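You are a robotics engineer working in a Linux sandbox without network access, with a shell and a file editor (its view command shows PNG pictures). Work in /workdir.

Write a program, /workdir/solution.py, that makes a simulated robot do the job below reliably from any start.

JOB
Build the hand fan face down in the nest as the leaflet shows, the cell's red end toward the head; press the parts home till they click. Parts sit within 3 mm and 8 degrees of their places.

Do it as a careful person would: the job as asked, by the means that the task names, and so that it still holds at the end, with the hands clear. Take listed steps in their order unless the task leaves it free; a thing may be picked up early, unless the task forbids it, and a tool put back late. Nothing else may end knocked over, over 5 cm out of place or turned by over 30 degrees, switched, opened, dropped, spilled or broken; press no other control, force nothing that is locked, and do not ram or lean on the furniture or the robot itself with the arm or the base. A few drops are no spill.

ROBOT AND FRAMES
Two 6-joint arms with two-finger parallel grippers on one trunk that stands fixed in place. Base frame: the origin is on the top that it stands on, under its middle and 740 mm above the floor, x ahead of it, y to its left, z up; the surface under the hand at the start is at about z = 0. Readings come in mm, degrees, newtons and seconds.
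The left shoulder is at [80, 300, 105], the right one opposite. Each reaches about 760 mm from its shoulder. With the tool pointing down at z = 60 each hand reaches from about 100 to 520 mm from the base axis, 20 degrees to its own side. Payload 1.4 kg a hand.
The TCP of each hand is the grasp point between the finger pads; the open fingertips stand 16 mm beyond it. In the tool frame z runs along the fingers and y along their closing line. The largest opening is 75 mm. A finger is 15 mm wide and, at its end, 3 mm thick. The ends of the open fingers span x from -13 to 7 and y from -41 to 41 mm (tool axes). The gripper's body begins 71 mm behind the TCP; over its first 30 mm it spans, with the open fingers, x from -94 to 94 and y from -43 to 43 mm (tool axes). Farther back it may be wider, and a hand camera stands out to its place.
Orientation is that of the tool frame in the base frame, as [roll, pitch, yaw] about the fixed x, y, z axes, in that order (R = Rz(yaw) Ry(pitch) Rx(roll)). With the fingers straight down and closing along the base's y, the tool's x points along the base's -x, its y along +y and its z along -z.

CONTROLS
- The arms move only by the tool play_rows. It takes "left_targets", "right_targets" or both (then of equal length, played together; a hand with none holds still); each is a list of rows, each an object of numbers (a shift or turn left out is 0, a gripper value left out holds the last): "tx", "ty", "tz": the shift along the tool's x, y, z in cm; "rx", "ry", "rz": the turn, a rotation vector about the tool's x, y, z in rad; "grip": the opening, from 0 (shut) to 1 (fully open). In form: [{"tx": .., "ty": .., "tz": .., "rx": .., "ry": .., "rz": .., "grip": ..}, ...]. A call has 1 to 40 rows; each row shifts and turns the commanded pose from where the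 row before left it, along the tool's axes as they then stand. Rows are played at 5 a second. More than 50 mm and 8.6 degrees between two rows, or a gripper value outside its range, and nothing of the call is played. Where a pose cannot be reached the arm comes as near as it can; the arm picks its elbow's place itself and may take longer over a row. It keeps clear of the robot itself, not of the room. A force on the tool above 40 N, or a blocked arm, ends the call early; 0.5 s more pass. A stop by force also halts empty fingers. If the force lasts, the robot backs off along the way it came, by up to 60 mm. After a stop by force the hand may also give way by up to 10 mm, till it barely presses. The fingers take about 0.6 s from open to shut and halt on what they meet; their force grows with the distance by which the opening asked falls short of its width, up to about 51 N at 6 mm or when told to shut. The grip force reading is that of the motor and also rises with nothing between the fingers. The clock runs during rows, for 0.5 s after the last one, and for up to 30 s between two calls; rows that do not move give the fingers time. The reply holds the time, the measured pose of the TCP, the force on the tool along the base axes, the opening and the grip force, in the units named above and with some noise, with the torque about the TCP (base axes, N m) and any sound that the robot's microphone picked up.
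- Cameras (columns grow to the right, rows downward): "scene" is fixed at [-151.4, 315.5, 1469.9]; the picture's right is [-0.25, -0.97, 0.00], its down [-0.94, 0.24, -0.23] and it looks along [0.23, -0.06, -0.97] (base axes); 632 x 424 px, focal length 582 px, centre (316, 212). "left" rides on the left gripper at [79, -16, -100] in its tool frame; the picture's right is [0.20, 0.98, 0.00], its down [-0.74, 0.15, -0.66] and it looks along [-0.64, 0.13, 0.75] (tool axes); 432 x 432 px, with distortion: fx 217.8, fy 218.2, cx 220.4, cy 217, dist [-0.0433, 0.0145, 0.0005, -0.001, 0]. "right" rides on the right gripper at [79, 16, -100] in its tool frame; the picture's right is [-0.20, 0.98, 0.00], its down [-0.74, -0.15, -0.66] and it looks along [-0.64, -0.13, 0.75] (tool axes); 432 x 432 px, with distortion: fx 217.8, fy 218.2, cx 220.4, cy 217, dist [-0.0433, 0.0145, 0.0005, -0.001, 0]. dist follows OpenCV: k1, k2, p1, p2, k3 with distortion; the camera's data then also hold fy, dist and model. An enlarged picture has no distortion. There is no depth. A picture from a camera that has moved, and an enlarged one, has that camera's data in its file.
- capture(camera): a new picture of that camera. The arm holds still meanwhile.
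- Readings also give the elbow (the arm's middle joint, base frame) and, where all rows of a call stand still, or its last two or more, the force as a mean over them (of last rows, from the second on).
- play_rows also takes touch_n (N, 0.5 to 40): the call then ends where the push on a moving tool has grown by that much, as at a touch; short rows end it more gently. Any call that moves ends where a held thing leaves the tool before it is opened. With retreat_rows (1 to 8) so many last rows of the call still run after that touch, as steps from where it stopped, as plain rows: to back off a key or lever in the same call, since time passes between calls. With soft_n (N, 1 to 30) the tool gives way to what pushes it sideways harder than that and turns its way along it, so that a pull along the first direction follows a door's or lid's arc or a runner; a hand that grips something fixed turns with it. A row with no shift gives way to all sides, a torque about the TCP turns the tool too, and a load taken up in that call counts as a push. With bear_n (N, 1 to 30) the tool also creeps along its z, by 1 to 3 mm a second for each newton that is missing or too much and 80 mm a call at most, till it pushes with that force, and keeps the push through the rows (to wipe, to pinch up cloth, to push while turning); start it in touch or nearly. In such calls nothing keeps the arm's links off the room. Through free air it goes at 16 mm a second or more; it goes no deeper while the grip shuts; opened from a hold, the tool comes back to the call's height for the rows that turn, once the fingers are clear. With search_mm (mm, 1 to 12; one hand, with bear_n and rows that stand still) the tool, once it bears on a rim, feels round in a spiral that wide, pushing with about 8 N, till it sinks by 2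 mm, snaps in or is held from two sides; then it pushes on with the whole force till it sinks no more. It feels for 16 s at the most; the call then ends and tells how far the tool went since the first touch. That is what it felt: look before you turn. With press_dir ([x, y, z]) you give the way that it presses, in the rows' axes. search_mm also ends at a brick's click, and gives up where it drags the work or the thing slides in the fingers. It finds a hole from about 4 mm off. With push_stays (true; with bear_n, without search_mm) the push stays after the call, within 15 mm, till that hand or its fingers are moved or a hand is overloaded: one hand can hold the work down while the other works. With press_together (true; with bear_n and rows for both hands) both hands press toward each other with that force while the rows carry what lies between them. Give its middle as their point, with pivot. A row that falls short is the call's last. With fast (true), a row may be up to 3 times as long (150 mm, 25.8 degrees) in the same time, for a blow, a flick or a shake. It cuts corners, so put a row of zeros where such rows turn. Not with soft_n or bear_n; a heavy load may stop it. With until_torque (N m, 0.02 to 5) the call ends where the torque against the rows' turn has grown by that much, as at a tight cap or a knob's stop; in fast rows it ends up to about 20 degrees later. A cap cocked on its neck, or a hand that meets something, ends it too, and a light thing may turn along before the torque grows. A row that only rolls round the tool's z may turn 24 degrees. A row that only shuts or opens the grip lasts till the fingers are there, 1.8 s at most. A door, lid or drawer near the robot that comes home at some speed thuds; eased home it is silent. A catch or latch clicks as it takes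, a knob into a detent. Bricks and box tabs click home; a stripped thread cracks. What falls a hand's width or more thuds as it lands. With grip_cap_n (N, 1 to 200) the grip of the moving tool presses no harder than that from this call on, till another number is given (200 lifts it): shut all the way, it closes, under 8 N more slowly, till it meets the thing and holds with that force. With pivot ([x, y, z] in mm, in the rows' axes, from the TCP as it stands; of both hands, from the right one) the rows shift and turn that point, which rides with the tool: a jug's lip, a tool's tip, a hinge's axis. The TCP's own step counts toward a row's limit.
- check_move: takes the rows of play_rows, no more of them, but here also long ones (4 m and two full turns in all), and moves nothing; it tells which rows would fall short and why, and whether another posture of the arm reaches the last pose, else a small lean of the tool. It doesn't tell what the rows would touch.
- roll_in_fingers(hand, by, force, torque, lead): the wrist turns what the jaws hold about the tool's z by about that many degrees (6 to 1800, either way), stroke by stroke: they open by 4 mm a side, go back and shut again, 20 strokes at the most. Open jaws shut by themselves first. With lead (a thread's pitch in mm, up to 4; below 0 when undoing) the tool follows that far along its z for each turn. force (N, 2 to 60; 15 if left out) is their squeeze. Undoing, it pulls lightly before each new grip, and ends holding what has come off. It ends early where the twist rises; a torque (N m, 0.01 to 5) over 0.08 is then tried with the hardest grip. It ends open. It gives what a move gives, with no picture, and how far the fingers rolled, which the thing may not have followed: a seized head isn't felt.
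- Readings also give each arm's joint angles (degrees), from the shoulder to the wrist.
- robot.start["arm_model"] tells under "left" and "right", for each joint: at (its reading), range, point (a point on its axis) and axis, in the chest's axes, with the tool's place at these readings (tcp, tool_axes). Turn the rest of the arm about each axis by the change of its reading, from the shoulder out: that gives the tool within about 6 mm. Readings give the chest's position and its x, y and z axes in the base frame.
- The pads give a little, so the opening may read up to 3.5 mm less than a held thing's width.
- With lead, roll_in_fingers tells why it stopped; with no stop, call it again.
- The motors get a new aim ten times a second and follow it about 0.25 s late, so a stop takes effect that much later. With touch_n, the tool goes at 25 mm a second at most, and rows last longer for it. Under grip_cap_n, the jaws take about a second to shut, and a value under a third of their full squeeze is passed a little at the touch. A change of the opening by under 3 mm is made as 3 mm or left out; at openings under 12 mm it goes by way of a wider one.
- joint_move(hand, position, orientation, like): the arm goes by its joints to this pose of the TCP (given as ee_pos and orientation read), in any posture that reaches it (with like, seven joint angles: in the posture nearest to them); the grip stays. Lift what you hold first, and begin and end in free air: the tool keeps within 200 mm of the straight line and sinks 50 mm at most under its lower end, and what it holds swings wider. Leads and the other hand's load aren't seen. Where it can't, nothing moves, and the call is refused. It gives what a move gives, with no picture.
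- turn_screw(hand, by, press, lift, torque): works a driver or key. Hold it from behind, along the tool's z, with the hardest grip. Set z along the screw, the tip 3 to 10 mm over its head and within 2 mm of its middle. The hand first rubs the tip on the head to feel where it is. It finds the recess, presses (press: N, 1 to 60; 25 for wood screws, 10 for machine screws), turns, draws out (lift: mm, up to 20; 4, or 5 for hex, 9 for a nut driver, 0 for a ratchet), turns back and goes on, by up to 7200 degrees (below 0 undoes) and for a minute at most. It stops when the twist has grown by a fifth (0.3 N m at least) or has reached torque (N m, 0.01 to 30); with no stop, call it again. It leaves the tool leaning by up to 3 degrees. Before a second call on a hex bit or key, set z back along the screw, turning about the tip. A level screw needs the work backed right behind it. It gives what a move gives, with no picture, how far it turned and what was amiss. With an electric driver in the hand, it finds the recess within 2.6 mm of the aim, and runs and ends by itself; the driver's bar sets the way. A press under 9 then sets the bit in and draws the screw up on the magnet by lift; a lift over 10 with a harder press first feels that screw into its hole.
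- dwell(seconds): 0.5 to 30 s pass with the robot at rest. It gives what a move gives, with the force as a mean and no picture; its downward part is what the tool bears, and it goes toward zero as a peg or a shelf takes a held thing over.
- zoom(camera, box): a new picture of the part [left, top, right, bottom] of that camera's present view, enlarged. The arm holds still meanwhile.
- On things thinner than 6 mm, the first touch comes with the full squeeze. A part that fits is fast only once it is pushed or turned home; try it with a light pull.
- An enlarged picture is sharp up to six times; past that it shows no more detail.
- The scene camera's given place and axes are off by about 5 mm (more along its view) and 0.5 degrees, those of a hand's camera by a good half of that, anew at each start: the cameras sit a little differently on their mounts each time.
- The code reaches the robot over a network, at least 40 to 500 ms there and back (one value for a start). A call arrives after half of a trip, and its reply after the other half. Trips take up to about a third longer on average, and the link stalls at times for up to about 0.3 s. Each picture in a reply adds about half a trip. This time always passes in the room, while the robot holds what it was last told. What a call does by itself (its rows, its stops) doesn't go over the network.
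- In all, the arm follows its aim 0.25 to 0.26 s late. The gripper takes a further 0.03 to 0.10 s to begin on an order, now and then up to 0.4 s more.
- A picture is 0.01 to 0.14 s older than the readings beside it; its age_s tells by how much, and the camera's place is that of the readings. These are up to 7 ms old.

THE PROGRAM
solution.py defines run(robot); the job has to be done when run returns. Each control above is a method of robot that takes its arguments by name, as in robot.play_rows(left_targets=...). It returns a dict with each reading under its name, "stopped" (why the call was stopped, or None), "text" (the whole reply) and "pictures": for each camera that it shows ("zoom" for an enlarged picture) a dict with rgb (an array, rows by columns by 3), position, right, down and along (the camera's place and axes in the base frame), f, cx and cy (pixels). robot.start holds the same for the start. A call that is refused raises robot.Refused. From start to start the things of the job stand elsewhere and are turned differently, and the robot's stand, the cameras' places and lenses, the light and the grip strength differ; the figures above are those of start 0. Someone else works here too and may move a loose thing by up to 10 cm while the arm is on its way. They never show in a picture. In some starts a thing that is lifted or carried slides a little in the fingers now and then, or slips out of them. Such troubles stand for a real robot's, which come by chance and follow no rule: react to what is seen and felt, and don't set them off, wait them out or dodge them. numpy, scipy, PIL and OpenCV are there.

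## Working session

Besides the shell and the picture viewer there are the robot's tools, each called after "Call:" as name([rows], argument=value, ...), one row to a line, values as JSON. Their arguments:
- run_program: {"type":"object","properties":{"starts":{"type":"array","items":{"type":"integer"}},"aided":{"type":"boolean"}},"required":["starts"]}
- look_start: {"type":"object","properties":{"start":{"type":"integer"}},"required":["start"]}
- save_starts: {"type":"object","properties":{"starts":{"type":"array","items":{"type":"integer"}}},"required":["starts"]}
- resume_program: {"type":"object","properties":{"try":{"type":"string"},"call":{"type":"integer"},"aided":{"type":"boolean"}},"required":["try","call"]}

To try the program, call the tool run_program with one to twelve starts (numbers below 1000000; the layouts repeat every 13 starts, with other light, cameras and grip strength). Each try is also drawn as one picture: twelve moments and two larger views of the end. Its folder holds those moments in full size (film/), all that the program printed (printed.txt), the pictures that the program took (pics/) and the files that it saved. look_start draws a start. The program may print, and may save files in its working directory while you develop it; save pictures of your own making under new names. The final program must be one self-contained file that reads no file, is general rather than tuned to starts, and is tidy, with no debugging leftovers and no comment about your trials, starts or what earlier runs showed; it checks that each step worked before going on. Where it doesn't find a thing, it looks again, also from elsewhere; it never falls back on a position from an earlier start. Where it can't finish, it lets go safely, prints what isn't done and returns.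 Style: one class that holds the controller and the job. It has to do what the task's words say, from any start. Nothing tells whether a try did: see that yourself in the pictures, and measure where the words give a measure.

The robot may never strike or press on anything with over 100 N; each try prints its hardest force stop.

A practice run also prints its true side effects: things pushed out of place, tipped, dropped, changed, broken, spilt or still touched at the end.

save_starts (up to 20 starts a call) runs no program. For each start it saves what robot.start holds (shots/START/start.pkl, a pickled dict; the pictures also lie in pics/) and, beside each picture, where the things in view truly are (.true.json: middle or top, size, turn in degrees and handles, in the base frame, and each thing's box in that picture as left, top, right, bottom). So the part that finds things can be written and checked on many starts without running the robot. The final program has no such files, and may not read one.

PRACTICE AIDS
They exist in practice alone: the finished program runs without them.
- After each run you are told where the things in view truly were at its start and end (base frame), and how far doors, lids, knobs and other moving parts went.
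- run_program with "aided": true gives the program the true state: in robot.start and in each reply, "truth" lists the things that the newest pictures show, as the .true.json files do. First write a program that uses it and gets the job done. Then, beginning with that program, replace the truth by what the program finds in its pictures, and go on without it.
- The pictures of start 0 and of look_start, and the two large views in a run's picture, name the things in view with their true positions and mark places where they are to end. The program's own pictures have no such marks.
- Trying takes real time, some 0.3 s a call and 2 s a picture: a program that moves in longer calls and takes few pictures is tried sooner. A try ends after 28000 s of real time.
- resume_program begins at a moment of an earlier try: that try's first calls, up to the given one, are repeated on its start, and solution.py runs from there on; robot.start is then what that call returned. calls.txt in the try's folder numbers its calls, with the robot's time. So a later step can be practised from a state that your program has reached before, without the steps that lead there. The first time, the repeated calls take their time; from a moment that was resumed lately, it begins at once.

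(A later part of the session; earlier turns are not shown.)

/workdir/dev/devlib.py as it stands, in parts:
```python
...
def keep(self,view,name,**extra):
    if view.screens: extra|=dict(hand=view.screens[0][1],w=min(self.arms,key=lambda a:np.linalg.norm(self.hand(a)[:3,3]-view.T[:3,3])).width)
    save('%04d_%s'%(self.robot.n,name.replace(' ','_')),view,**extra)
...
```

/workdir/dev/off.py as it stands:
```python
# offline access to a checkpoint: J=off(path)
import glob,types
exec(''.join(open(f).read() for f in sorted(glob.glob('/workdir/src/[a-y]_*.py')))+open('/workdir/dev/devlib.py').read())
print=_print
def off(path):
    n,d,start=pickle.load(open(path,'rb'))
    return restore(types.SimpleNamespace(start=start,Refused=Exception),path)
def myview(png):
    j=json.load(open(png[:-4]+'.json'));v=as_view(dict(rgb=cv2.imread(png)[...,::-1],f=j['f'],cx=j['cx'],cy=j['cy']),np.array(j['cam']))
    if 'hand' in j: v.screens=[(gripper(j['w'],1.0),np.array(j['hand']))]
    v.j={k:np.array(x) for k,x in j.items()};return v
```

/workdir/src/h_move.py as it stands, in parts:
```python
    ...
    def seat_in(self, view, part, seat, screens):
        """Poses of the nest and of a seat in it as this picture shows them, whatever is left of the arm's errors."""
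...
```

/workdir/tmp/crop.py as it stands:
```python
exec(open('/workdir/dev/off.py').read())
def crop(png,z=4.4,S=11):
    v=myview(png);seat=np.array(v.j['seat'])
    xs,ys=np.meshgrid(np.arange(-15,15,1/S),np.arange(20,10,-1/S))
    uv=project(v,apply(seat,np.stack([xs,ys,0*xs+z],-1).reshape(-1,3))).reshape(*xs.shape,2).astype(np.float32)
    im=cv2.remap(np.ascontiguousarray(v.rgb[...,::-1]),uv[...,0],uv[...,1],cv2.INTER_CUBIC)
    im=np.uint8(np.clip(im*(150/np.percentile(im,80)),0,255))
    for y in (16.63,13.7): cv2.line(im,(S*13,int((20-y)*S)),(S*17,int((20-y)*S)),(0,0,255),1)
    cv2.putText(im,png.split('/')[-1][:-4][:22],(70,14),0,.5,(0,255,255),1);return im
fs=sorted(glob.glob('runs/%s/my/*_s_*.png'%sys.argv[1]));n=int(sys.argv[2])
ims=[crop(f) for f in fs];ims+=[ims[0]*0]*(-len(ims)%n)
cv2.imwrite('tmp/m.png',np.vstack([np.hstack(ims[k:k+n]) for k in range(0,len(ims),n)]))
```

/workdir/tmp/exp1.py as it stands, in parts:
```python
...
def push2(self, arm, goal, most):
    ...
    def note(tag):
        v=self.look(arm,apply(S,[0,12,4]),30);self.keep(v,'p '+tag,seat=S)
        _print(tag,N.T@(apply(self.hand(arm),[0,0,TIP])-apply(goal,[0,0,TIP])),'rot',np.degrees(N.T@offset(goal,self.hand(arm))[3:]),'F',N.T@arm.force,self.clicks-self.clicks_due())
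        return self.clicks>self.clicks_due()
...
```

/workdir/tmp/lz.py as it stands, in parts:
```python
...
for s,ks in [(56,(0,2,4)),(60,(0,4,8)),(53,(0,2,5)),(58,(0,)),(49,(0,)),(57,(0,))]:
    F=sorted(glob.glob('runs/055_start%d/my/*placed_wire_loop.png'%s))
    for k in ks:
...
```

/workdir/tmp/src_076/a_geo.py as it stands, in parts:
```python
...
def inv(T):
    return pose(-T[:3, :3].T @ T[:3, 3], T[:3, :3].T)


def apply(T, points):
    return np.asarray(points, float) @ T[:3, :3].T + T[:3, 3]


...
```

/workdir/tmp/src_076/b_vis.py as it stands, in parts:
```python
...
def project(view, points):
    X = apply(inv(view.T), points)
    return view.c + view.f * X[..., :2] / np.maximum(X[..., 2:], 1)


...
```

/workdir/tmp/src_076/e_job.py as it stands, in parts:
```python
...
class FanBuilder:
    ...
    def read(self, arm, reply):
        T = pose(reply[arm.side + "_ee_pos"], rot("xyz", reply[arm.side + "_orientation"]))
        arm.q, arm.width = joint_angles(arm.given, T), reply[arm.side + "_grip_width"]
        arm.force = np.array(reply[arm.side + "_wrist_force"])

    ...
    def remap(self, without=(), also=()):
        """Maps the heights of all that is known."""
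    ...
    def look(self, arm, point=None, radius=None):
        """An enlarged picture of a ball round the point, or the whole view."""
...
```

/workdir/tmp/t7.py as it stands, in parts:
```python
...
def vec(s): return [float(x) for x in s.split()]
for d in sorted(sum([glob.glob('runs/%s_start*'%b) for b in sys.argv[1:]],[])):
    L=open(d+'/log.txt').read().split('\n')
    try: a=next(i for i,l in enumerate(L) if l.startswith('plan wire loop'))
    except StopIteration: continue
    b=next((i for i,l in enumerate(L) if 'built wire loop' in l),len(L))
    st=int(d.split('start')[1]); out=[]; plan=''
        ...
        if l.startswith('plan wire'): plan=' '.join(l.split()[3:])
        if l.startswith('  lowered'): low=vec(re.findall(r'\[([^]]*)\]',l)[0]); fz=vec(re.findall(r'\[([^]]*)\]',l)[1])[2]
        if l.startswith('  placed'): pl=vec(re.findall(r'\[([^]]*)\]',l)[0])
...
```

```bash
cd /workdir; python3 tmp/crop.py $(ls runs | tail -1) 4;  grep -v -E "settle|nest \[|work \[" runs/$(ls runs | tail -1)/log.txt | cut -c1-200
```

```text
  in hand [ 0.02 -0.01  0.02 -0.04 -0.02  0.13] 0.47 23.99 0.49 26.21 
  in hand [ 0.1   0.01  0.06 -0.03 -0.03  0.12] 0.49 26.67 0.37 13.51 
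  in hand [ 0.01  0.01  0.    0.01 -0.06 -0.02] 0.34 10.6 0.35 11.63 
  in hand [-0.04  0.   -0.03  0.   -0.03  0.  ] 0.42 18.67 0.48 25.84 
  in hand [ 0.02  0.02  0.    0.   -0.06  0.05] 0.38 14.27 0.39 16.06 
  in hand [-0.04  0.01 -0.03 -0.   -0.03  0.07] 0.5 26.93 0.4 16.93 
  in hand [-0.04  0.01 -0.03  0.01 -0.04  0.03] 0.44 21.06 0.36 12.87 
  in hand [-0.01  0.01 -0.01  0.   -0.06  0.04] 0.5 27.06 0.4 16.81 
  in hand [-0.01  0.   -0.01 -0.01 -0.05  0.06] 0.45 21.7 0.34 10.41 
  in hand [-0.02 -0.   -0.02 -0.01 -0.06  0.06] 0.51 28.16 0.56 34.23 
  in hand [ 0.06  0.02  0.03  0.   -0.07  0.03] 0.41 18.1 0.32 9.34 
  in hand [-0.07 -0.   -0.05 -0.02 -0.04  0.05] 0.5 27.66 0.38 14.31 
  in hand [-0.03  0.   -0.02 -0.02 -0.03  0.05] 0.48 25.08 0.41 18.75 
  in hand [ 0.02 -0.    0.01 -0.04 -0.04  0.12] 0.47 24.71 0.41 18.15 
```

View /workdir/tmp/m.png

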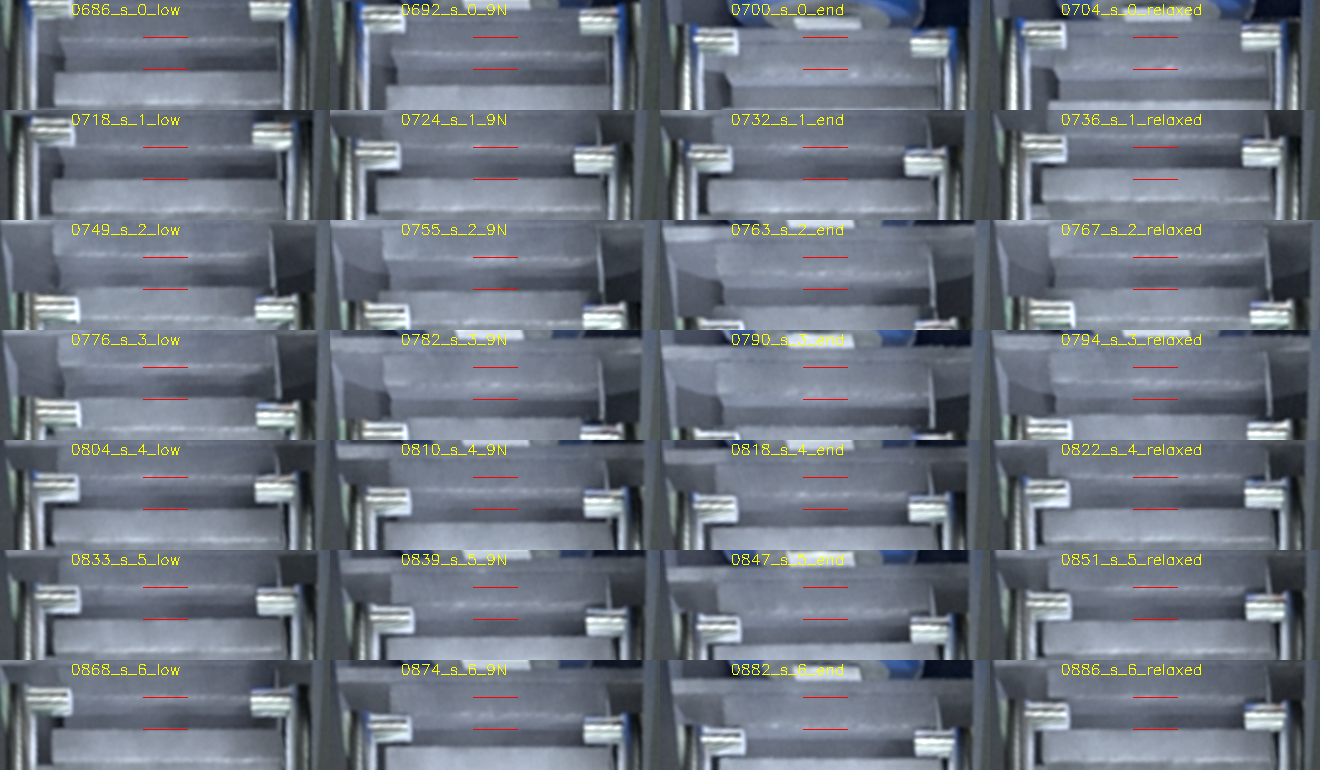

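```bash
cd /workdir; head -30 runs/080_start76/printed.txt; cat src/g_plan.py
```

```text
slant 0.15 shift 2.2 [-0.24  4.02  5.43] [0.02 3.32 4.49] [-0.2 -1.   4.2]
    4 [0.34 4.31 3.48] [-0.8 -0.3  7.6] 0 using [332, 175, 24] t1  loop [196, 175, 37] t1
    9 [0.   5.31 2.9 ] [-0.6 -1.7 11.7] 0 using [332, 175, 24] t1  loop [196, 175, 37] t1
    14 [-0.03  5.82  2.41] [ 0.7 -1.2 15.6] 0 using [332, 175, 25] t1  loop [196, 175, 37] t1
    19 [0.06 5.4  0.85] [ 0.3 -2.1 17.5] 0 using [332, 175, 35] t6  loop [195, 175, 36] t4
    24 [ 0.06  5.1  -0.38] [ 0.1 -2.3 23.9] 0 using [331, 175, 41] t9  loop [194, 175, 35] t5
   relaxed [-0.43  1.78  2.26] [0.9 0.9 4.6] 0 using [331, 175, 38] t8  loop [194, 175, 35] t5
slant 0 shift 2.2 [0.38 3.35 5.91] [0.06 1.45 3.2 ] [-1.5 -1.4  2.8]
    4 [-0.49  2.18  2.55] [-0.2 -0.6  5.3] 0 using [332, 175, 24] t1  loop [194, 176, 36] t5
    9 [-0.63  3.32  0.99] [ 1.2  2.  10.9] 0 using [333, 175, 23] t0  loop [194, 176, 35] t5
    14 [-0.44  3.46  0.62] [ 0.5  0.7 15.9] 0 using [333, 175, 24] t0  loop [194, 176, 35] t5
    19 [-0.65  3.86  0.23] [ 0.4  1.9 19.7] 0 using [333, 175, 24] t1  loop [194, 176, 35] t5
    24 [-0.55  4.07 -0.27] [ 1.3  2.5 23.8] 0 using [333, 175, 25] t1  loop [194, 176, 35] t4
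   relaxed [-1.27  1.78  1.94] [-0.2 -0.6  2.3] 0 using [333, 175, 23] t0  loop [194, 176, 35] t4
slant 0.15 shift -3 [ 0.69 -2.35  5.86] [ 0.06 -3.58  2.54] [ 0.1 -0.5  0.2]
    4 [ 0.1  -2.75  1.16] [-1.2 -0.6  5.1] 0 using [333, 175, 24] t1  loop [189, 175, 36] t4
    9 [ 0.38 -1.91 -0.  ] [-0.6 -1.2 10.4] 0 using [333, 175, 27] t2  loop [189, 175, 35] t4
    14 [ 0.04 -1.5  -0.9 ] [ 0.5 -0.3 14.5] 0 using [333, 175, 34] t5  loop [188, 175, 35] t4
    19 [ 0.43 -1.29 -1.3 ] [-0.1 -0.4 18.6] 0 using [333, 175, 35] t6  loop [188, 175, 34] t4
    24 [ 0.32 -0.76 -1.66] [ 0.7 -2.3 22.8] 0 using [333, 175, 36] t6  loop [188, 175, 34] t4
   relaxed [ 0.53 -3.95  2.13] [-0.   0.4  3. ] 0 using [333, 175, 23] t0  loop [189, 175, 36] t4
slant 0 shift -3 [ 0.82 -2.05  6.06] [ 0.23 -3.22  2.18] [-0.4 -0.2  1. ]
    4 [-0.69 -2.09  1.44] [-0.2 -0.1  5. ] 0 using [333, 175, 24] t1  loop [189, 175, 36] t4
    9 [-0.18 -2.13 -0.24] [ 1.8 -0.4  9.5] 0 using [332, 175, 35] t6  loop [188, 175, 35] t4
    14 [-0.08 -1.82 -0.64] [ 0.7  0.1 14.4] 0 using [332, 175, 36] t6  loop [188, 175, 34] t4
    19 [-0.02 -1.66 -1.18] [-0.1  0.9 18.9] 0 using [332, 175, 38] t7  loop [188, 175, 34] t3
    24 [ 0.5  -1.84 -1.59] [-0.2  1.7 23.2] 0 using [332, 175, 38] t8  loop [188, 175, 34] t3
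   relaxed [ 0.32 -4.52  1.31] [-0.7  0.8  4.9] 0 using [332, 175, 30] t3  loop [188, 175, 35] t3
slant 0.15 shift -1.2 [ 0.54 -0.72  5.23] [ 1.05 -0.39  1.98] [-0.7 -2.   0.8]
    4 [0.71 0.96 1.26] [ 0.6 -0.5  4.4] 0 using [332, 175, 23] t0  loop [193, 175, 35] t4

    # ------------------------------------------------------------ choosing hand and grasp

    def comfort(self, arm, T, opening, slack=0):
        """How much room the arm has at a pose: 0 where it cannot be taken, 1 where there is plenty.

        The slack (mm) is taken off the margins that are kept from the robot's own limits."""
        q = joint_angles(arm.build, T)
        over = self.eased(arm, raised(T, 45))
        joints = min(room_in_joints(arm, q), room_in_joints(arm, over))
        if joints < 2.5:
            return 0
        near = min(room_from_self(arm, q, opening), room_from_self(arm, over, opening)) + slack
        if near < 4:
            return 0
        body = next((share for margin, share in ((21, 1), (12, 0.8), (6, 0.4))
                     if self.body_room(arm, q, T, opening, margin) + slack > 6), 0)
        tips = body and next((share for margin, share in ((6, 1), (3, 0.9), (1, 0.5))
                              if self.finger_room(T, opening, margin) > 1), 0)
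        failures = sum(np.abs(offset(T, F) * [1, 1, 1, 40, 40, 40]).max() < 10 for F in self.failed)
        return 0.5 ** failures * body * tips * min(1, near / 15) * min(1, 0.6 + joints / 25) * (1 - abs(q[5]) / 900)

    def best_turn(self, arm, part, T, grasp, opening):
        """The most comfortable of the poses that look the same as T, for this grasp."""
        turns = part.turns if upright(T) else [np.eye(4)]
        return max(((self.comfort(arm, T @ S @ grasp.pose, opening), T @ S) for S in turns), key=lambda o: o[0])

    def seat_of(self, part):
        return self.built[part.host] @ pose(part.seat)

    def puts(self, part):
        """Hands and grasps that can bring the part to its seat, with their comfort and the seat's turn."""
        self.remap(without=(part.name, "nest"))
        options = [(arm, grasp, *self.best_turn(arm, part, self.nest @ self.seat_of(part), grasp, grasp.width + 5))
                   for arm in self.arms for grasp in part.grasps]
        self.remap(without=(part.name,))
        return [(arm, grasp, ease * (1 - grasp.lean / 60), seat) for arm, grasp, ease, seat in options if ease]

    def direct(self, part, T, puts):
        """The best way from the pose T straight into the seat."""
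        options = [SimpleNamespace(ease=ease * pick, part=part, arm=arm, grasp=grasp, start=start,
                                   seat=inv(self.nest) @ seat)
                   for arm, grasp, ease, seat in puts if upright(T)
                   for pick, start in [self.best_turn(arm, part, T, grasp, grasp.opening)] if pick]
        return max(options, key=lambda o: o.ease, default=None)

    def free_spots(self, part, origin):
        """Bare places on the mat for a part, the handiest first."""
        bare = ndimage.binary_closing(self.mat, iterations=8) & (self.maps[0][::MAT_CELL, ::MAT_CELL] < 0)
        room = ndimage.distance_transform_edt(bare)[::5, ::5] * MAT_CELL - part.radius
        points = mat_points()[::5, ::5]
        merit = np.minimum(room, 40) * 6 - np.abs(np.linalg.norm(points[..., :2] - self.arms[0].base, axis=-1) - 260)
        merit -= 0.3 * sum(np.linalg.norm(points - T[:3, 3], axis=-1) for T in (origin, self.nest))
        return points[room > 12][np.argsort(-merit[room > 12])]

    def carries(self, part, T):
        """Sets of grasps that move a part lying at T, each with the poses in which it is then let go and rests."""
        standing = part.rests[0]
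        if upright(T) or len(part.rests) == 1:
            straight_down = [grasp for grasp in (*part.grasps, *part.handles) if not grasp.lean]
            leaned = [leaning(grasp, lean) for grasp in straight_down for lean in (0, 15, -15, 28, -28, 36)]
            ways = [(leaned, standing, standing)]
        else:
            ways = [(part.raisers, spin("x", 26), standing), (part.shifters, part.rests[1], part.rests[1])]
        return ways + [([narrowed(grasp) for grasp in grasps], held, rest) for grasps, held, rest in ways]

    def picks(self, part, T, grasps):
        """The ways to take the part at T with one of the grasps, the best first."""
        ways = [SimpleNamespace(ease=ease * (1 - grasp.lean / 90), part=part, arm=arm, grasp=grasp, start=start,
                                seat=None)
                for arm in self.arms for grasp in grasps
                for ease, start in [self.best_turn(arm, part, T, grasp, grasp.opening)] if ease]
        return sorted(ways, key=lambda way: -way.ease)

    def relay(self, part, T, puts):
        """The best way to a spot on the mat from which the part gets on: upright, or in reach of a good grasp."""
        for grasps, held, rest in self.carries(part, T):
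            for way in self.picks(part, T, grasps)[:6]:
                if self.choose_spot(part, way, held, rest, puts):
                    return way
        return None

    def choose_spot(self, part, way, held, rest, puts):
        """Adds to a way the pose in which the part is let go and the one in which it comes to rest."""
        options = []
        tips = apply(held @ way.grasp.pose, both_fingers(way.grasp.opening))
        lift = max(-apply(held, part.shape.V)[:, 2].min(), 0.6 - tips[:, 2].min())
        for spot in self.free_spots(part, way.start):
            if len(options) > 25:
                break
            for a in range(0, 360, 30):
                place = pose(spot) @ spin("z", a) @ pose([*-apply(rest, part.middle)[:2], 0])
                low = raised(place @ held, lift)
                ease = self.comfort(way.arm, low @ way.grasp.pose, way.grasp.opening)
                if ease > 0.5 and upright(rest):
                    onward = self.direct(part, place @ rest, puts)
                    options += [(ease * onward.ease, low, place @ rest)] if onward else []
                elif ease > 0.5:
                    onward = max(self.comfort(self.arms[0], place @ rest @ grasp.pose, grasp.opening)
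                                 for grasp in part.raisers)
                    options += [(ease * onward, low, place @ rest)] if onward else []
        if options:
            _, way.low, way.rest = max(options, key=lambda o: o[0])
        return bool(options)

    def fallen_in(self, part, T, puts):
        """The way for a part that already lies about in its seat, if it does."""
        for arm, grasp, ease, seat in sorted(puts, key=lambda put: -put[2]):
            for S in part.turns:
                miss = offset(seat, T @ S)
                if np.linalg.norm(miss[:2]) < 4 and miss[2] < 8 and abs(np.degrees(miss[5])) < 9:
                    del self.places[part.name]
                    return SimpleNamespace(ease=1, part=part, arm=arm, grasp=grasp, start=None,
                                           seat=inv(self.nest) @ seat)
        return None

    def plan(self, part):
        """The best next way for a loose part, if a grasp reaches it."""
        puts, T = self.puts(part), self.places[part.name]
        way = self.fallen_in(part, T, puts) or self.direct(part, T, puts)
        if way is None or way.ease < 0.12:
            way = self.relay(part, T, puts) or way
        self.remap()
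        return way

    def pointings(self, arm, point, leans, asides):
        """Poses that set a shut hand's lowest corner on a point, each with that corner."""
        tips = grid([0, -6.3, 6.5], [0], [TIP])
        for lean, aside, roll in grid(leans, asides, range(-90, 91, 30)):
            T = self.post(arm, self.bearing(arm, point), 0, 0, lean) @ spin("x", aside) @ spin("z", roll)
            corner = tips[np.argmin(np.round(tips @ T[2, :3] / 2))]
            T[:3, 3] += point - apply(T, corner)
            yield T, corner

    def ways_off(self, part, T):
        """Shifts along the mat that bring a part within reach of a grasp, the best first."""
        V, gains = apply(T, part.shape.V), []
        for shift in [rot("z", a) @ [length, 0, 0] for a in range(0, 360, 20) for length in (40, 75)]:
            if max(self.maps[0][cells(V + share * shift)].max() for share in np.arange(0.15, 1.21, 0.15)) < 1:
                ways = self.picks(part, pose(shift) @ T, self.carries(part, T)[-1][0])
                gains += [(way.ease / (shift @ shift), shift) for way in ways[:1]]
        return [shift for _, shift in sorted(gains, key=lambda gain: -gain[0])]

    def plan_nudge(self, part):
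        """A push that brings a part within reach of a grasp: hand, first pose, corner and shift.

        The fingertips start low and well behind the part or, where there is no room for that, closer and higher."""
        T, shut, angles = self.places[part.name], both_fingers(0), range(-60, 61, 15)
        V, middle, maps = apply(T, part.shape.V), apply(T, part.middle), self.maps
        self.remap(without=(part.name,))
        shifts, best = self.ways_off(part, T)[:12], [0]
        for gap, height, margin in ((12, 2, 3), (5, middle[2], 1), (1, 1.4 * middle[2], 0)):
            for shift in shifts:
                point = np.append((middle + unit(shift) * (((V - middle) @ unit(shift)).min() - gap))[:2], height)
                options = [(-P[2, 2] * min(self.comfort(arm, pose(share * shift) @ P, 0, 2) for share in (0, 0.5, 1)),
                            arm, P, corner, 1.2 * shift)
                           for arm in self.arms for P, corner in self.pointings(arm, point, angles, angles)
                           if headroom(maps[margin], apply(P, shut)) > 0 and self.comfort(arm, P, 0, 2)]
                best = max([best, *options], key=lambda option: option[0])
                if best[0] > 0.25:
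                    break
            if best[0] > 0.25:
                break
        self.remap()
        if not best[0]:
            raise RuntimeError("no grasp reaches the " + part.name)
        return best[1:]
```

```bash
cd /workdir; python3 - <<'E'
s=open('/workdir/tmp/exp1.py').read()
import re
s=re.sub(r'STEPS=.*','STEPS=[(4,(0,0),0),(9,(0,0),0),(9,(0,-3),0),(9,(0,-4),0),(9,(0,-5),0),(9,(0,-6),0),(9,(0,0),0),(14,(0,0),0),(19,(0,0),0),(24,(0,0),0)]',s)
s=s.replace("v=self.look(arm,apply(S,[0,12,4]),30);self.keep(v,'p '+tag,seat=S)","v=self.look(arm,apply(S,[0,12,4]),35);self.keep(v,'s '+tag,seat=self.seat_in(v,self.cur.part,self.cur.seat,[(self.cur.part.shape,S)])[1])")
open('/workdir/tmp/exp1.py','w').write(s)
E
./mk tmp/exp1.py
```

```text
built
```

Call:
resume_program(try="076_start76", call=670)

```text
start 76: the program ran to its end; ended at 881 s after 77 calls; force stops 0; side effects: none; picture: runs/081_start76/film.png
truly, at the start (base frame, mm): front housing middle [439.0, 216.0, 13.0], turned -7.0 degrees; round grille middle [135.0, 9.0, 6.0], turned -172.0 degrees; copper heat sink middle [246.0, 263.0, 5.0], turned -56.0 degrees; small motor middle [120.0, 234.0, 8.0], turned -175.0 degrees; small rotor middle [280.0, 344.0, 8.0], turned 137.0 degrees; bare frame middle [382.0, 417.0, 9.0], turned 7.0 degrees; driver board middle [187.0, 377.0, 19.0], turned -88.0 degrees; banded cell middle [332.0, 264.0, 9.0], turned 24.0 degrees; cell clamp middle [211.0, -151.0, 6.0], turned -110.0 degrees; wire loop middle [188.0, 327.0, 16.0], turned -88.0 degrees; open back shell middle [389.0, 43.0, 17.0], turned -13.0 degrees; trim ring middle [139.0, 114.0, 5.0], turned -117.0 degrees; carton of trim rings middle [599.0, -345.0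, 55.0], turned -88.0 degrees; hand fan leaflet middle [604.0, 189.0, 133.0], turned -87.0 degrees; carton of rotors middle [593.0, -155.0, 85.0], turned -89.0 degrees; parts pallet middle [187.0, 377.0, 8.0], turned -88.0 degrees
truly, at the end (base frame, mm): front housing middle [332.0, 175.0, 23.0], turned -90.0 degrees; round grille middle [135.0, 9.0, 6.0], turned -172.0 degrees; copper heat sink middle [332.0, 175.0, 24.0], turned -1.0 degrees; small motor middle [332.0, 175.0, 34.0], turned -17.0 degrees; small rotor middle [332.0, 175.0, 46.0], turned 132.0 degrees; bare frame middle [281.0, 175.0, 32.0], turned -90.0 degrees; driver board middle [291.0, 175.0, 37.0], turned -91.0 degrees; banded cell middle [246.0, 175.0, 34.0], turned -91.0 degrees; cell clamp middle [247.0, 175.0, 39.0], turned -90.0 degrees; wire loop middle [192.0, 175.0, 34.0], turned -90.0 degrees; open back shell middle [389.0, 43.0, 17.0], turned -13.0 degrees; trim ring middle [139.0, 114.0, 5.0], turned -117.0 degrees; parts pallet middle [187.0, 377.0, 8.0], turned -88.0 degrees; hand fan leaflet middle [604.0, 189.0, 133.0], turned -87.0 degrees
0 [-1.08  0.07  0.81] rot [ 0.16  0.16 -0.11] F [0.8 1.6 0.3] 0
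4_0_0_0 [-1.    0.75 -0.57] rot [0.36 0.15 0.08] F [ 0.1 -0.7  6.9] 0
9_0_0_0 [-1.2   0.95 -1.07] rot [0.36 0.15 0.08] F [1.8 0.4 9.5] 0
9_0_-3_0 [-0.85 -1.89 -0.77] rot [-0.55 -0.04 -0.01] F [-0.4  2.2  9.6] 0
9_0_-4_0 [-0.87 -2.41 -0.78] rot [-0.64  0.06 -0.01] F [ 0.4  3.7 11.4] 0
9_0_-5_0 [-1.18 -2.74 -0.98] rot [-0.74  0.05  0.09] F [-0.5  3.9 11.9] 0
9_0_-6_0 [-1.28 -3.07 -0.99] rot [-0.84  0.05  0.09] F [-0.41  5.5  11.5 ] 0
9_0_0_0 [-0.28  0.35 -1.21] rot [-0.04  0.04  0.39] F [-0.8  0.5 10.6] 0
14_0_0_0 [-0.28  0.46 -1.51] rot [-0.04  0.04  0.39] F [-0.2  0.4 14.1] 0
19_0_0_0 [-0.55  0.37 -3.71] rot [-0.14  0.25  0.29] F [-0.1  0.7 16.8] 1
```

```bash
cd /workdir; python3 tmp/crop.py $(ls runs | tail -1) 4;  grep -v -E "settle|nest \[|work \[" runs/$(ls runs | tail -1)/log.txt | cut -c1-200
```

```text
== checkpoint 671 over wire loop t 6 cpu 1
  in hand [ 0.08  0.01  0.05 -0.05 -0.05  0.18] 0.43 20.19 0.34 10.21 
  in hand [-0.01 -0.   -0.   -0.04 -0.01  0.15] 0.55 32.95 0.24 -0.19 
  start [ 0.75 -0.25  5.63] dipped [ 0.24 -0.57  3.54]
  slid [ 0.57 -1.23  3.25]
  lowered [ 0.57 -1.23  3.25] [0.9 0.9 6.2]
  visual gap [-2.46 -0.94  2.52] encoder [-2.1  -0.59  2.76] yaw -0.7 0.43
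  strain [ 0.07  1.04  0.4  -0.44 -0.04  0.04]
  relaxed [ 0.57 -1.14  3.95] [-0.3  1.3  1. ]
  in hand [-0.   -0.   -0.   -0.03 -0.    0.12] 0.47 24.13 0.51 29.48 
  in hand [-0.05 -0.   -0.03 -0.07 -0.01  0.22] 0.55 33.32 0.42 19.49 
  start [ 0.44 -0.56  5.21] dipped [ 0.77 -1.61  3.3 ]
  slid [ 0.38 -1.33  3.33]
  lowered [ 0.38 -1.33  3.33] [0.3 0.5 5.2]
  visual gap [-2.29  0.05  2.24] encoder [-2.2  -0.36  2.83] yaw -0.3 0.43
  strain [-0.01  0.79  0.41 -0.49 -0.41  0.09]
  relaxed [ 0.51 -1.25  3.82] [ 0.5 -0.7  0.9]
  placed [ 0.17  0.08  1.19  5.26 -0.18  0.19] 0.48 66.79 0.44 45.26 
  steady [-0.4  -0.82  0.19] [-1.8 -0.8  5.7] [ 45.31  55.37  51.14  46.52 -47.95  12.15]
  #740  heard: snap
```

View /workdir/tmp/m.png

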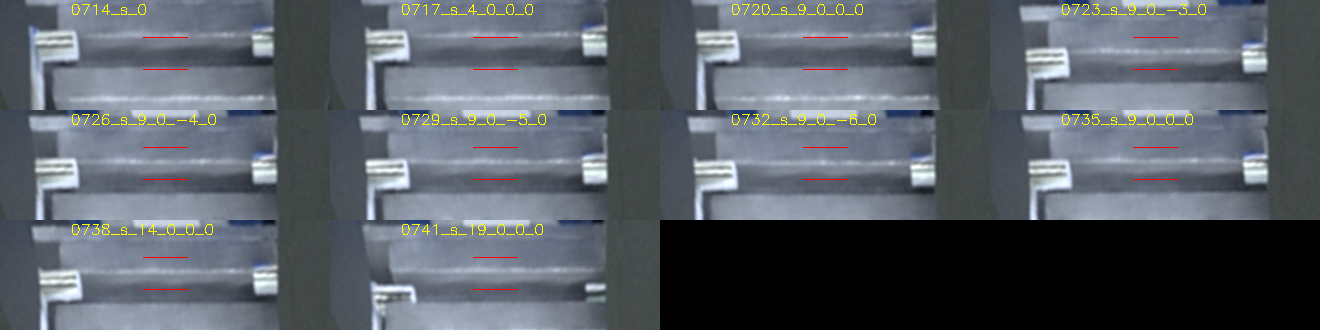

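```bash
cd /workdir; python3 - <<'E'
s=open('/workdir/tmp/exp1.py').read()
import re
s=re.sub(r'STEPS=.*','STEPS=[(f,(0,s),0) for f,s in [(9,0),(19,0),(24,0),(9,0),(9,-3),(9,-5),(9,0),(14,0),(19,0),(24,0),(9,0),(9,3),(9,5),(9,0),(19,0),(24,0)]]',s)
open('/workdir/tmp/exp1.py','w').write(s)
E
./mk tmp/exp1.py
```

```text
built
```

Call:
resume_program(try="076_start76", call=670)

```text
start 76: the program ran to its end; ended at 879 s after 82 calls; force stops 0; side effects: hf rotor is still touched; picture: runs/082_start76/film.png
truly, at the start (base frame, mm): front housing middle [439.0, 216.0, 13.0], turned -7.0 degrees; round grille middle [135.0, 9.0, 6.0], turned -172.0 degrees; copper heat sink middle [246.0, 263.0, 5.0], turned -56.0 degrees; small motor middle [120.0, 234.0, 8.0], turned -175.0 degrees; small rotor middle [280.0, 344.0, 8.0], turned 137.0 degrees; bare frame middle [382.0, 417.0, 9.0], turned 7.0 degrees; driver board middle [187.0, 377.0, 19.0], turned -88.0 degrees; banded cell middle [332.0, 264.0, 9.0], turned 24.0 degrees; cell clamp middle [211.0, -151.0, 6.0], turned -110.0 degrees; wire loop middle [188.0, 327.0, 16.0], turned -88.0 degrees; open back shell middle [389.0, 43.0, 17.0], turned -13.0 degrees; trim ring middle [139.0, 114.0, 5.0], turned -117.0 degrees; carton of trim rings middle [599.0, -345.0, 55.0], turned -88.0 degrees; hand fan leaflet middle [604.0, 189.0, 133.0], turned -87.0 degrees; carton of rotors middle [593.0, -155.0, 85.0], turned -89.0 degrees; parts pallet middle [187.0, 377.0, 8.0], turned -88.0 degrees
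truly, at the end (base frame, mm): front housing middle [333.0, 175.0, 23.0], turned -90.0 degrees; round grille middle [135.0, 9.0, 6.0], turned -172.0 degrees; copper heat sink middle [333.0, 175.0, 24.0], turned -1.0 degrees; small motor middle [333.0, 174.0, 33.0], turned -18.0 degrees; small rotor middle [333.0, 175.0, 46.0], turned 132.0 degrees; bare frame middle [282.0, 175.0, 31.0], turned -90.0 degrees; driver board middle [292.0, 175.0, 37.0], turned -91.0 degrees; banded cell middle [247.0, 175.0, 34.0], turned -91.0 degrees; cell clamp middle [248.0, 175.0, 39.0], turned -90.0 degrees; wire loop middle [194.0, 176.0, 35.0], turned -90.0 degrees; open back shell middle [389.0, 43.0, 17.0], turned -13.0 degrees; trim ring middle [139.0, 114.0, 5.0], turned -117.0 degrees; parts pallet middle [187.0, 377.0, 8.0], turned -88.0 degrees; hand fan leaflet middle [604.0, 189.0, 133.0], turned -87.0 degrees; carton of rotors middle [593.0, -155.0, 85.0], turned -89.0 degrees; carton of back shells middle [599.0, 505.0, 70.0], turned -91.0 degrees
0 [ 1.    0.3  -0.22] rot [ 0.01 -0.19 -0.01] F [-0.1 -1.4  0.1] 0
9_0_0_0 [ 0.04  0.88 -1.39] rot [0.21 0.01 0.08] F [ 1.   0.8 10.7] 0
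19_0_0_0 [ 0.04  1.02 -2.18] rot [0.31 0.01 0.08] F [ 1.1  1.4 18.1] 0
24_0_0_0 [-0.09  0.93 -2.58] rot [0.31 0.11 0.08] F [ 0.6  0.2 24.1] 0
9_0_0_0 [ 0.25  0.8  -1.18] rot [0.31 0.01 0.08] F [ 0.3 -0.5 11.1] 0
9_0_-3_0 [-0.26 -2.05 -0.86] rot [-0.29  0.02 -0.22] F [ 0.5  2.8 10.1] 0
9_0_-5_0 [-0.46 -3.07 -0.98] rot [-0.39  0.02 -0.21] F [2.9 4.2 9.9] 0
9_0_0_0 [-0.26  0.97 -1.38] rot [0.21 0.01 0.08] F [ 0.1 -0.5  9.5] 0
14_0_0_0 [-0.39  1.18 -1.77] rot [0.21 0.11 0.08] F [ 2.  -0.2 13.6] 0
19_0_0_0 [-0.57  1.08 -1.98] rot [0.21 0.01 0.08] F [ 0.6  0.2 18.3] 0
24_0_0_0 [-0.29  0.9  -2.48] rot [ 0.21  0.11 -0.02] F [ 0.5 -0.1 23.8] 0
9_0_0_0 [-0.84  0.67 -1.38] rot [ 0.21 -0.09  0.18] F [ 1.2  1.  11.3] 0
9_0_3_0 [-0.34  1.72 -1.36] rot [ 0.41 -0.09  0.28] F [ 0.3 -2.8  9.8] 0
9_0_5_0 [-0.31  2.67 -1.44] rot [ 0.61 -0.19  0.28] F [-0.7 -4.4  9.6] 0
9_0_0_0 [-0.87  1.76 -1.36] rot [0.2  0.01 0.18] F [-0.3 -0.9  8. ] 0
19_0_0_0 [-1.07  2.   -2.05] rot [0.3  0.01 0.18] F [ 2.   0.6 19.7] 0
24_0_0_0 [-1.18  1.42 -2.86] rot [0.31 0.01 0.18] F [ 1.4  0.1 23.8] 0
```

```bash
cd /workdir; python3 tmp/crop.py $(ls runs | tail -1) 4;  grep -v -E "settle|nest \[|work \[|in hand|visual|strain" runs/$(ls runs | tail -1)/log.txt | cut -c1-200
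```

```text
== checkpoint 671 over wire loop t 5 cpu 1
  start [ 0.69 -0.68  5.07] dipped [ 0.08 -1.42  2.88]
  lowered [ 0.08 -1.42  2.88] [-0.2  0.7  3.5]
  relaxed [ 0.28 -1.55  3.18] [1.1 0.7 1.2]
  placed [ 0.24  0.1   1.19  5.71 -0.13 -0.48] 0.5 70.09 0.43 41.39 
  steady [ 1.7  -0.46 -0.21] [-1.7 -0.3  8. ] [ 45.14  55.09  51.99  45.17 -48.07  12.48]
```

View /workdir/tmp/m.png

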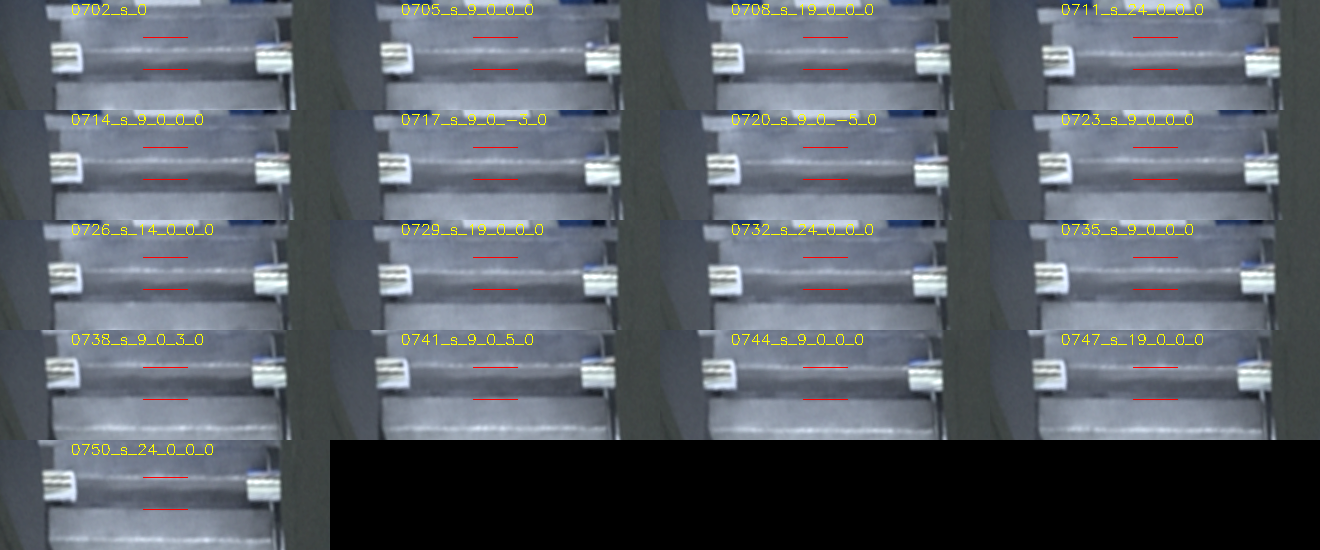

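```bash
cd /workdir; cat > tmp/t9.py <<'E'
exec(open('/workdir/dev/off.py').read())
import re
S=16
def rect(png):
    v=myview(png);seat=np.array(v.j['seat'])
    xs,ys=np.meshgrid(np.arange(-14,14,1/S),np.arange(21,9,-1/S))
    uv=project(v,apply(seat,np.stack([xs,ys,0*xs+4.3],-1).reshape(-1,3))).reshape(*xs.shape,2).astype(np.float32)
    return cv2.remap(np.ascontiguousarray(v.rgb[...,::-1]),uv[...,0],uv[...,1],cv2.INTER_CUBIC),apply(inv(seat),v.T[:3,3])
def edge(im,x0,x1):
    p=im[:,int((x0+14)*S):int((x1+14)*S)].mean((1,2));d=np.gradient(ndimage.gaussian_filter1d(p,1.5))
    w=int(round(2.93*S));sc=[-d[k]+d[k+w] for k in range(35,110)];k=35+int(np.argmax(sc))
    k2=k+w-4+np.argmax(d[k+w-4:k+w+5]);return k2
cases=[]
for d in sorted(sum([glob.glob('runs/%s_start*'%b) for b in ('055','062','076')],[])):
    L=open(d+'/log.txt').read().split('\n')
    try: a=next(i for i,l in enumerate(L) if l.startswith('plan wire loop'))
    except StopIteration: continue
    b=next((i for i,l in enumerate(L) if 'built wire loop' in l),len(L))
    pics=sorted(glob.glob(d+'/my/*placed_wire_loop.png'));k=-1
    for i in range(a,b):
        if L[i].startswith('  placed'): k+=1
        if L[i].startswith('  push'):
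            snap=any('snap' in x for x in L[i-3:i+3]);f=int(L[i].split()[1]);z=float(re.findall(r'\[([^]]*)\]',L[i])[0].split()[2])
            cases.append((snap,f,z,pics[k]))
tiles={True:[],False:[]}
for snap,f,z,p in cases:
    if f==29 and not snap: continue
    im,cam=rect(p);im=np.uint8(np.clip(im*(170/np.percentile(im,85)),0,255));row=[]
    for x0,x1,a,b in ((-7,-3,-12.5,-6.5),(3,7,6.5,12.5)):
        e=edge(im,x0,x1);c=im[e-75:e+12,int((a+14)*S):int((b+14)*S)].copy()
        c[75-47,:8]=c[75-47,-8:]=(0,0,255);row.append(c)
    t=np.hstack(row+[np.zeros((87,6,3),np.uint8)]);t=np.vstack([np.zeros((14,t.shape[1],3),np.uint8),t])
    cv2.putText(t,'%s %s %.1f p%.2f'%(p.split('start')[1][:2],p.split('/')[-1][:4],z,(15-cam[1])/(cam[2]-4)),(0,11),0,.4,(0,255,0) if snap else (0,160,255),1);tiles[snap].append(t)
rows=[]
for k in (True,False):
    T=tiles[k];T+=[T[0]*0]*(-len(T)%8);rows+=[np.hstack(T[i:i+8]) for i in range(0,len(T),8)]
cv2.imwrite('tmp/m.png',np.vstack(rows))
E
python3 tmp/t9.py
```

```text
(no output)
```

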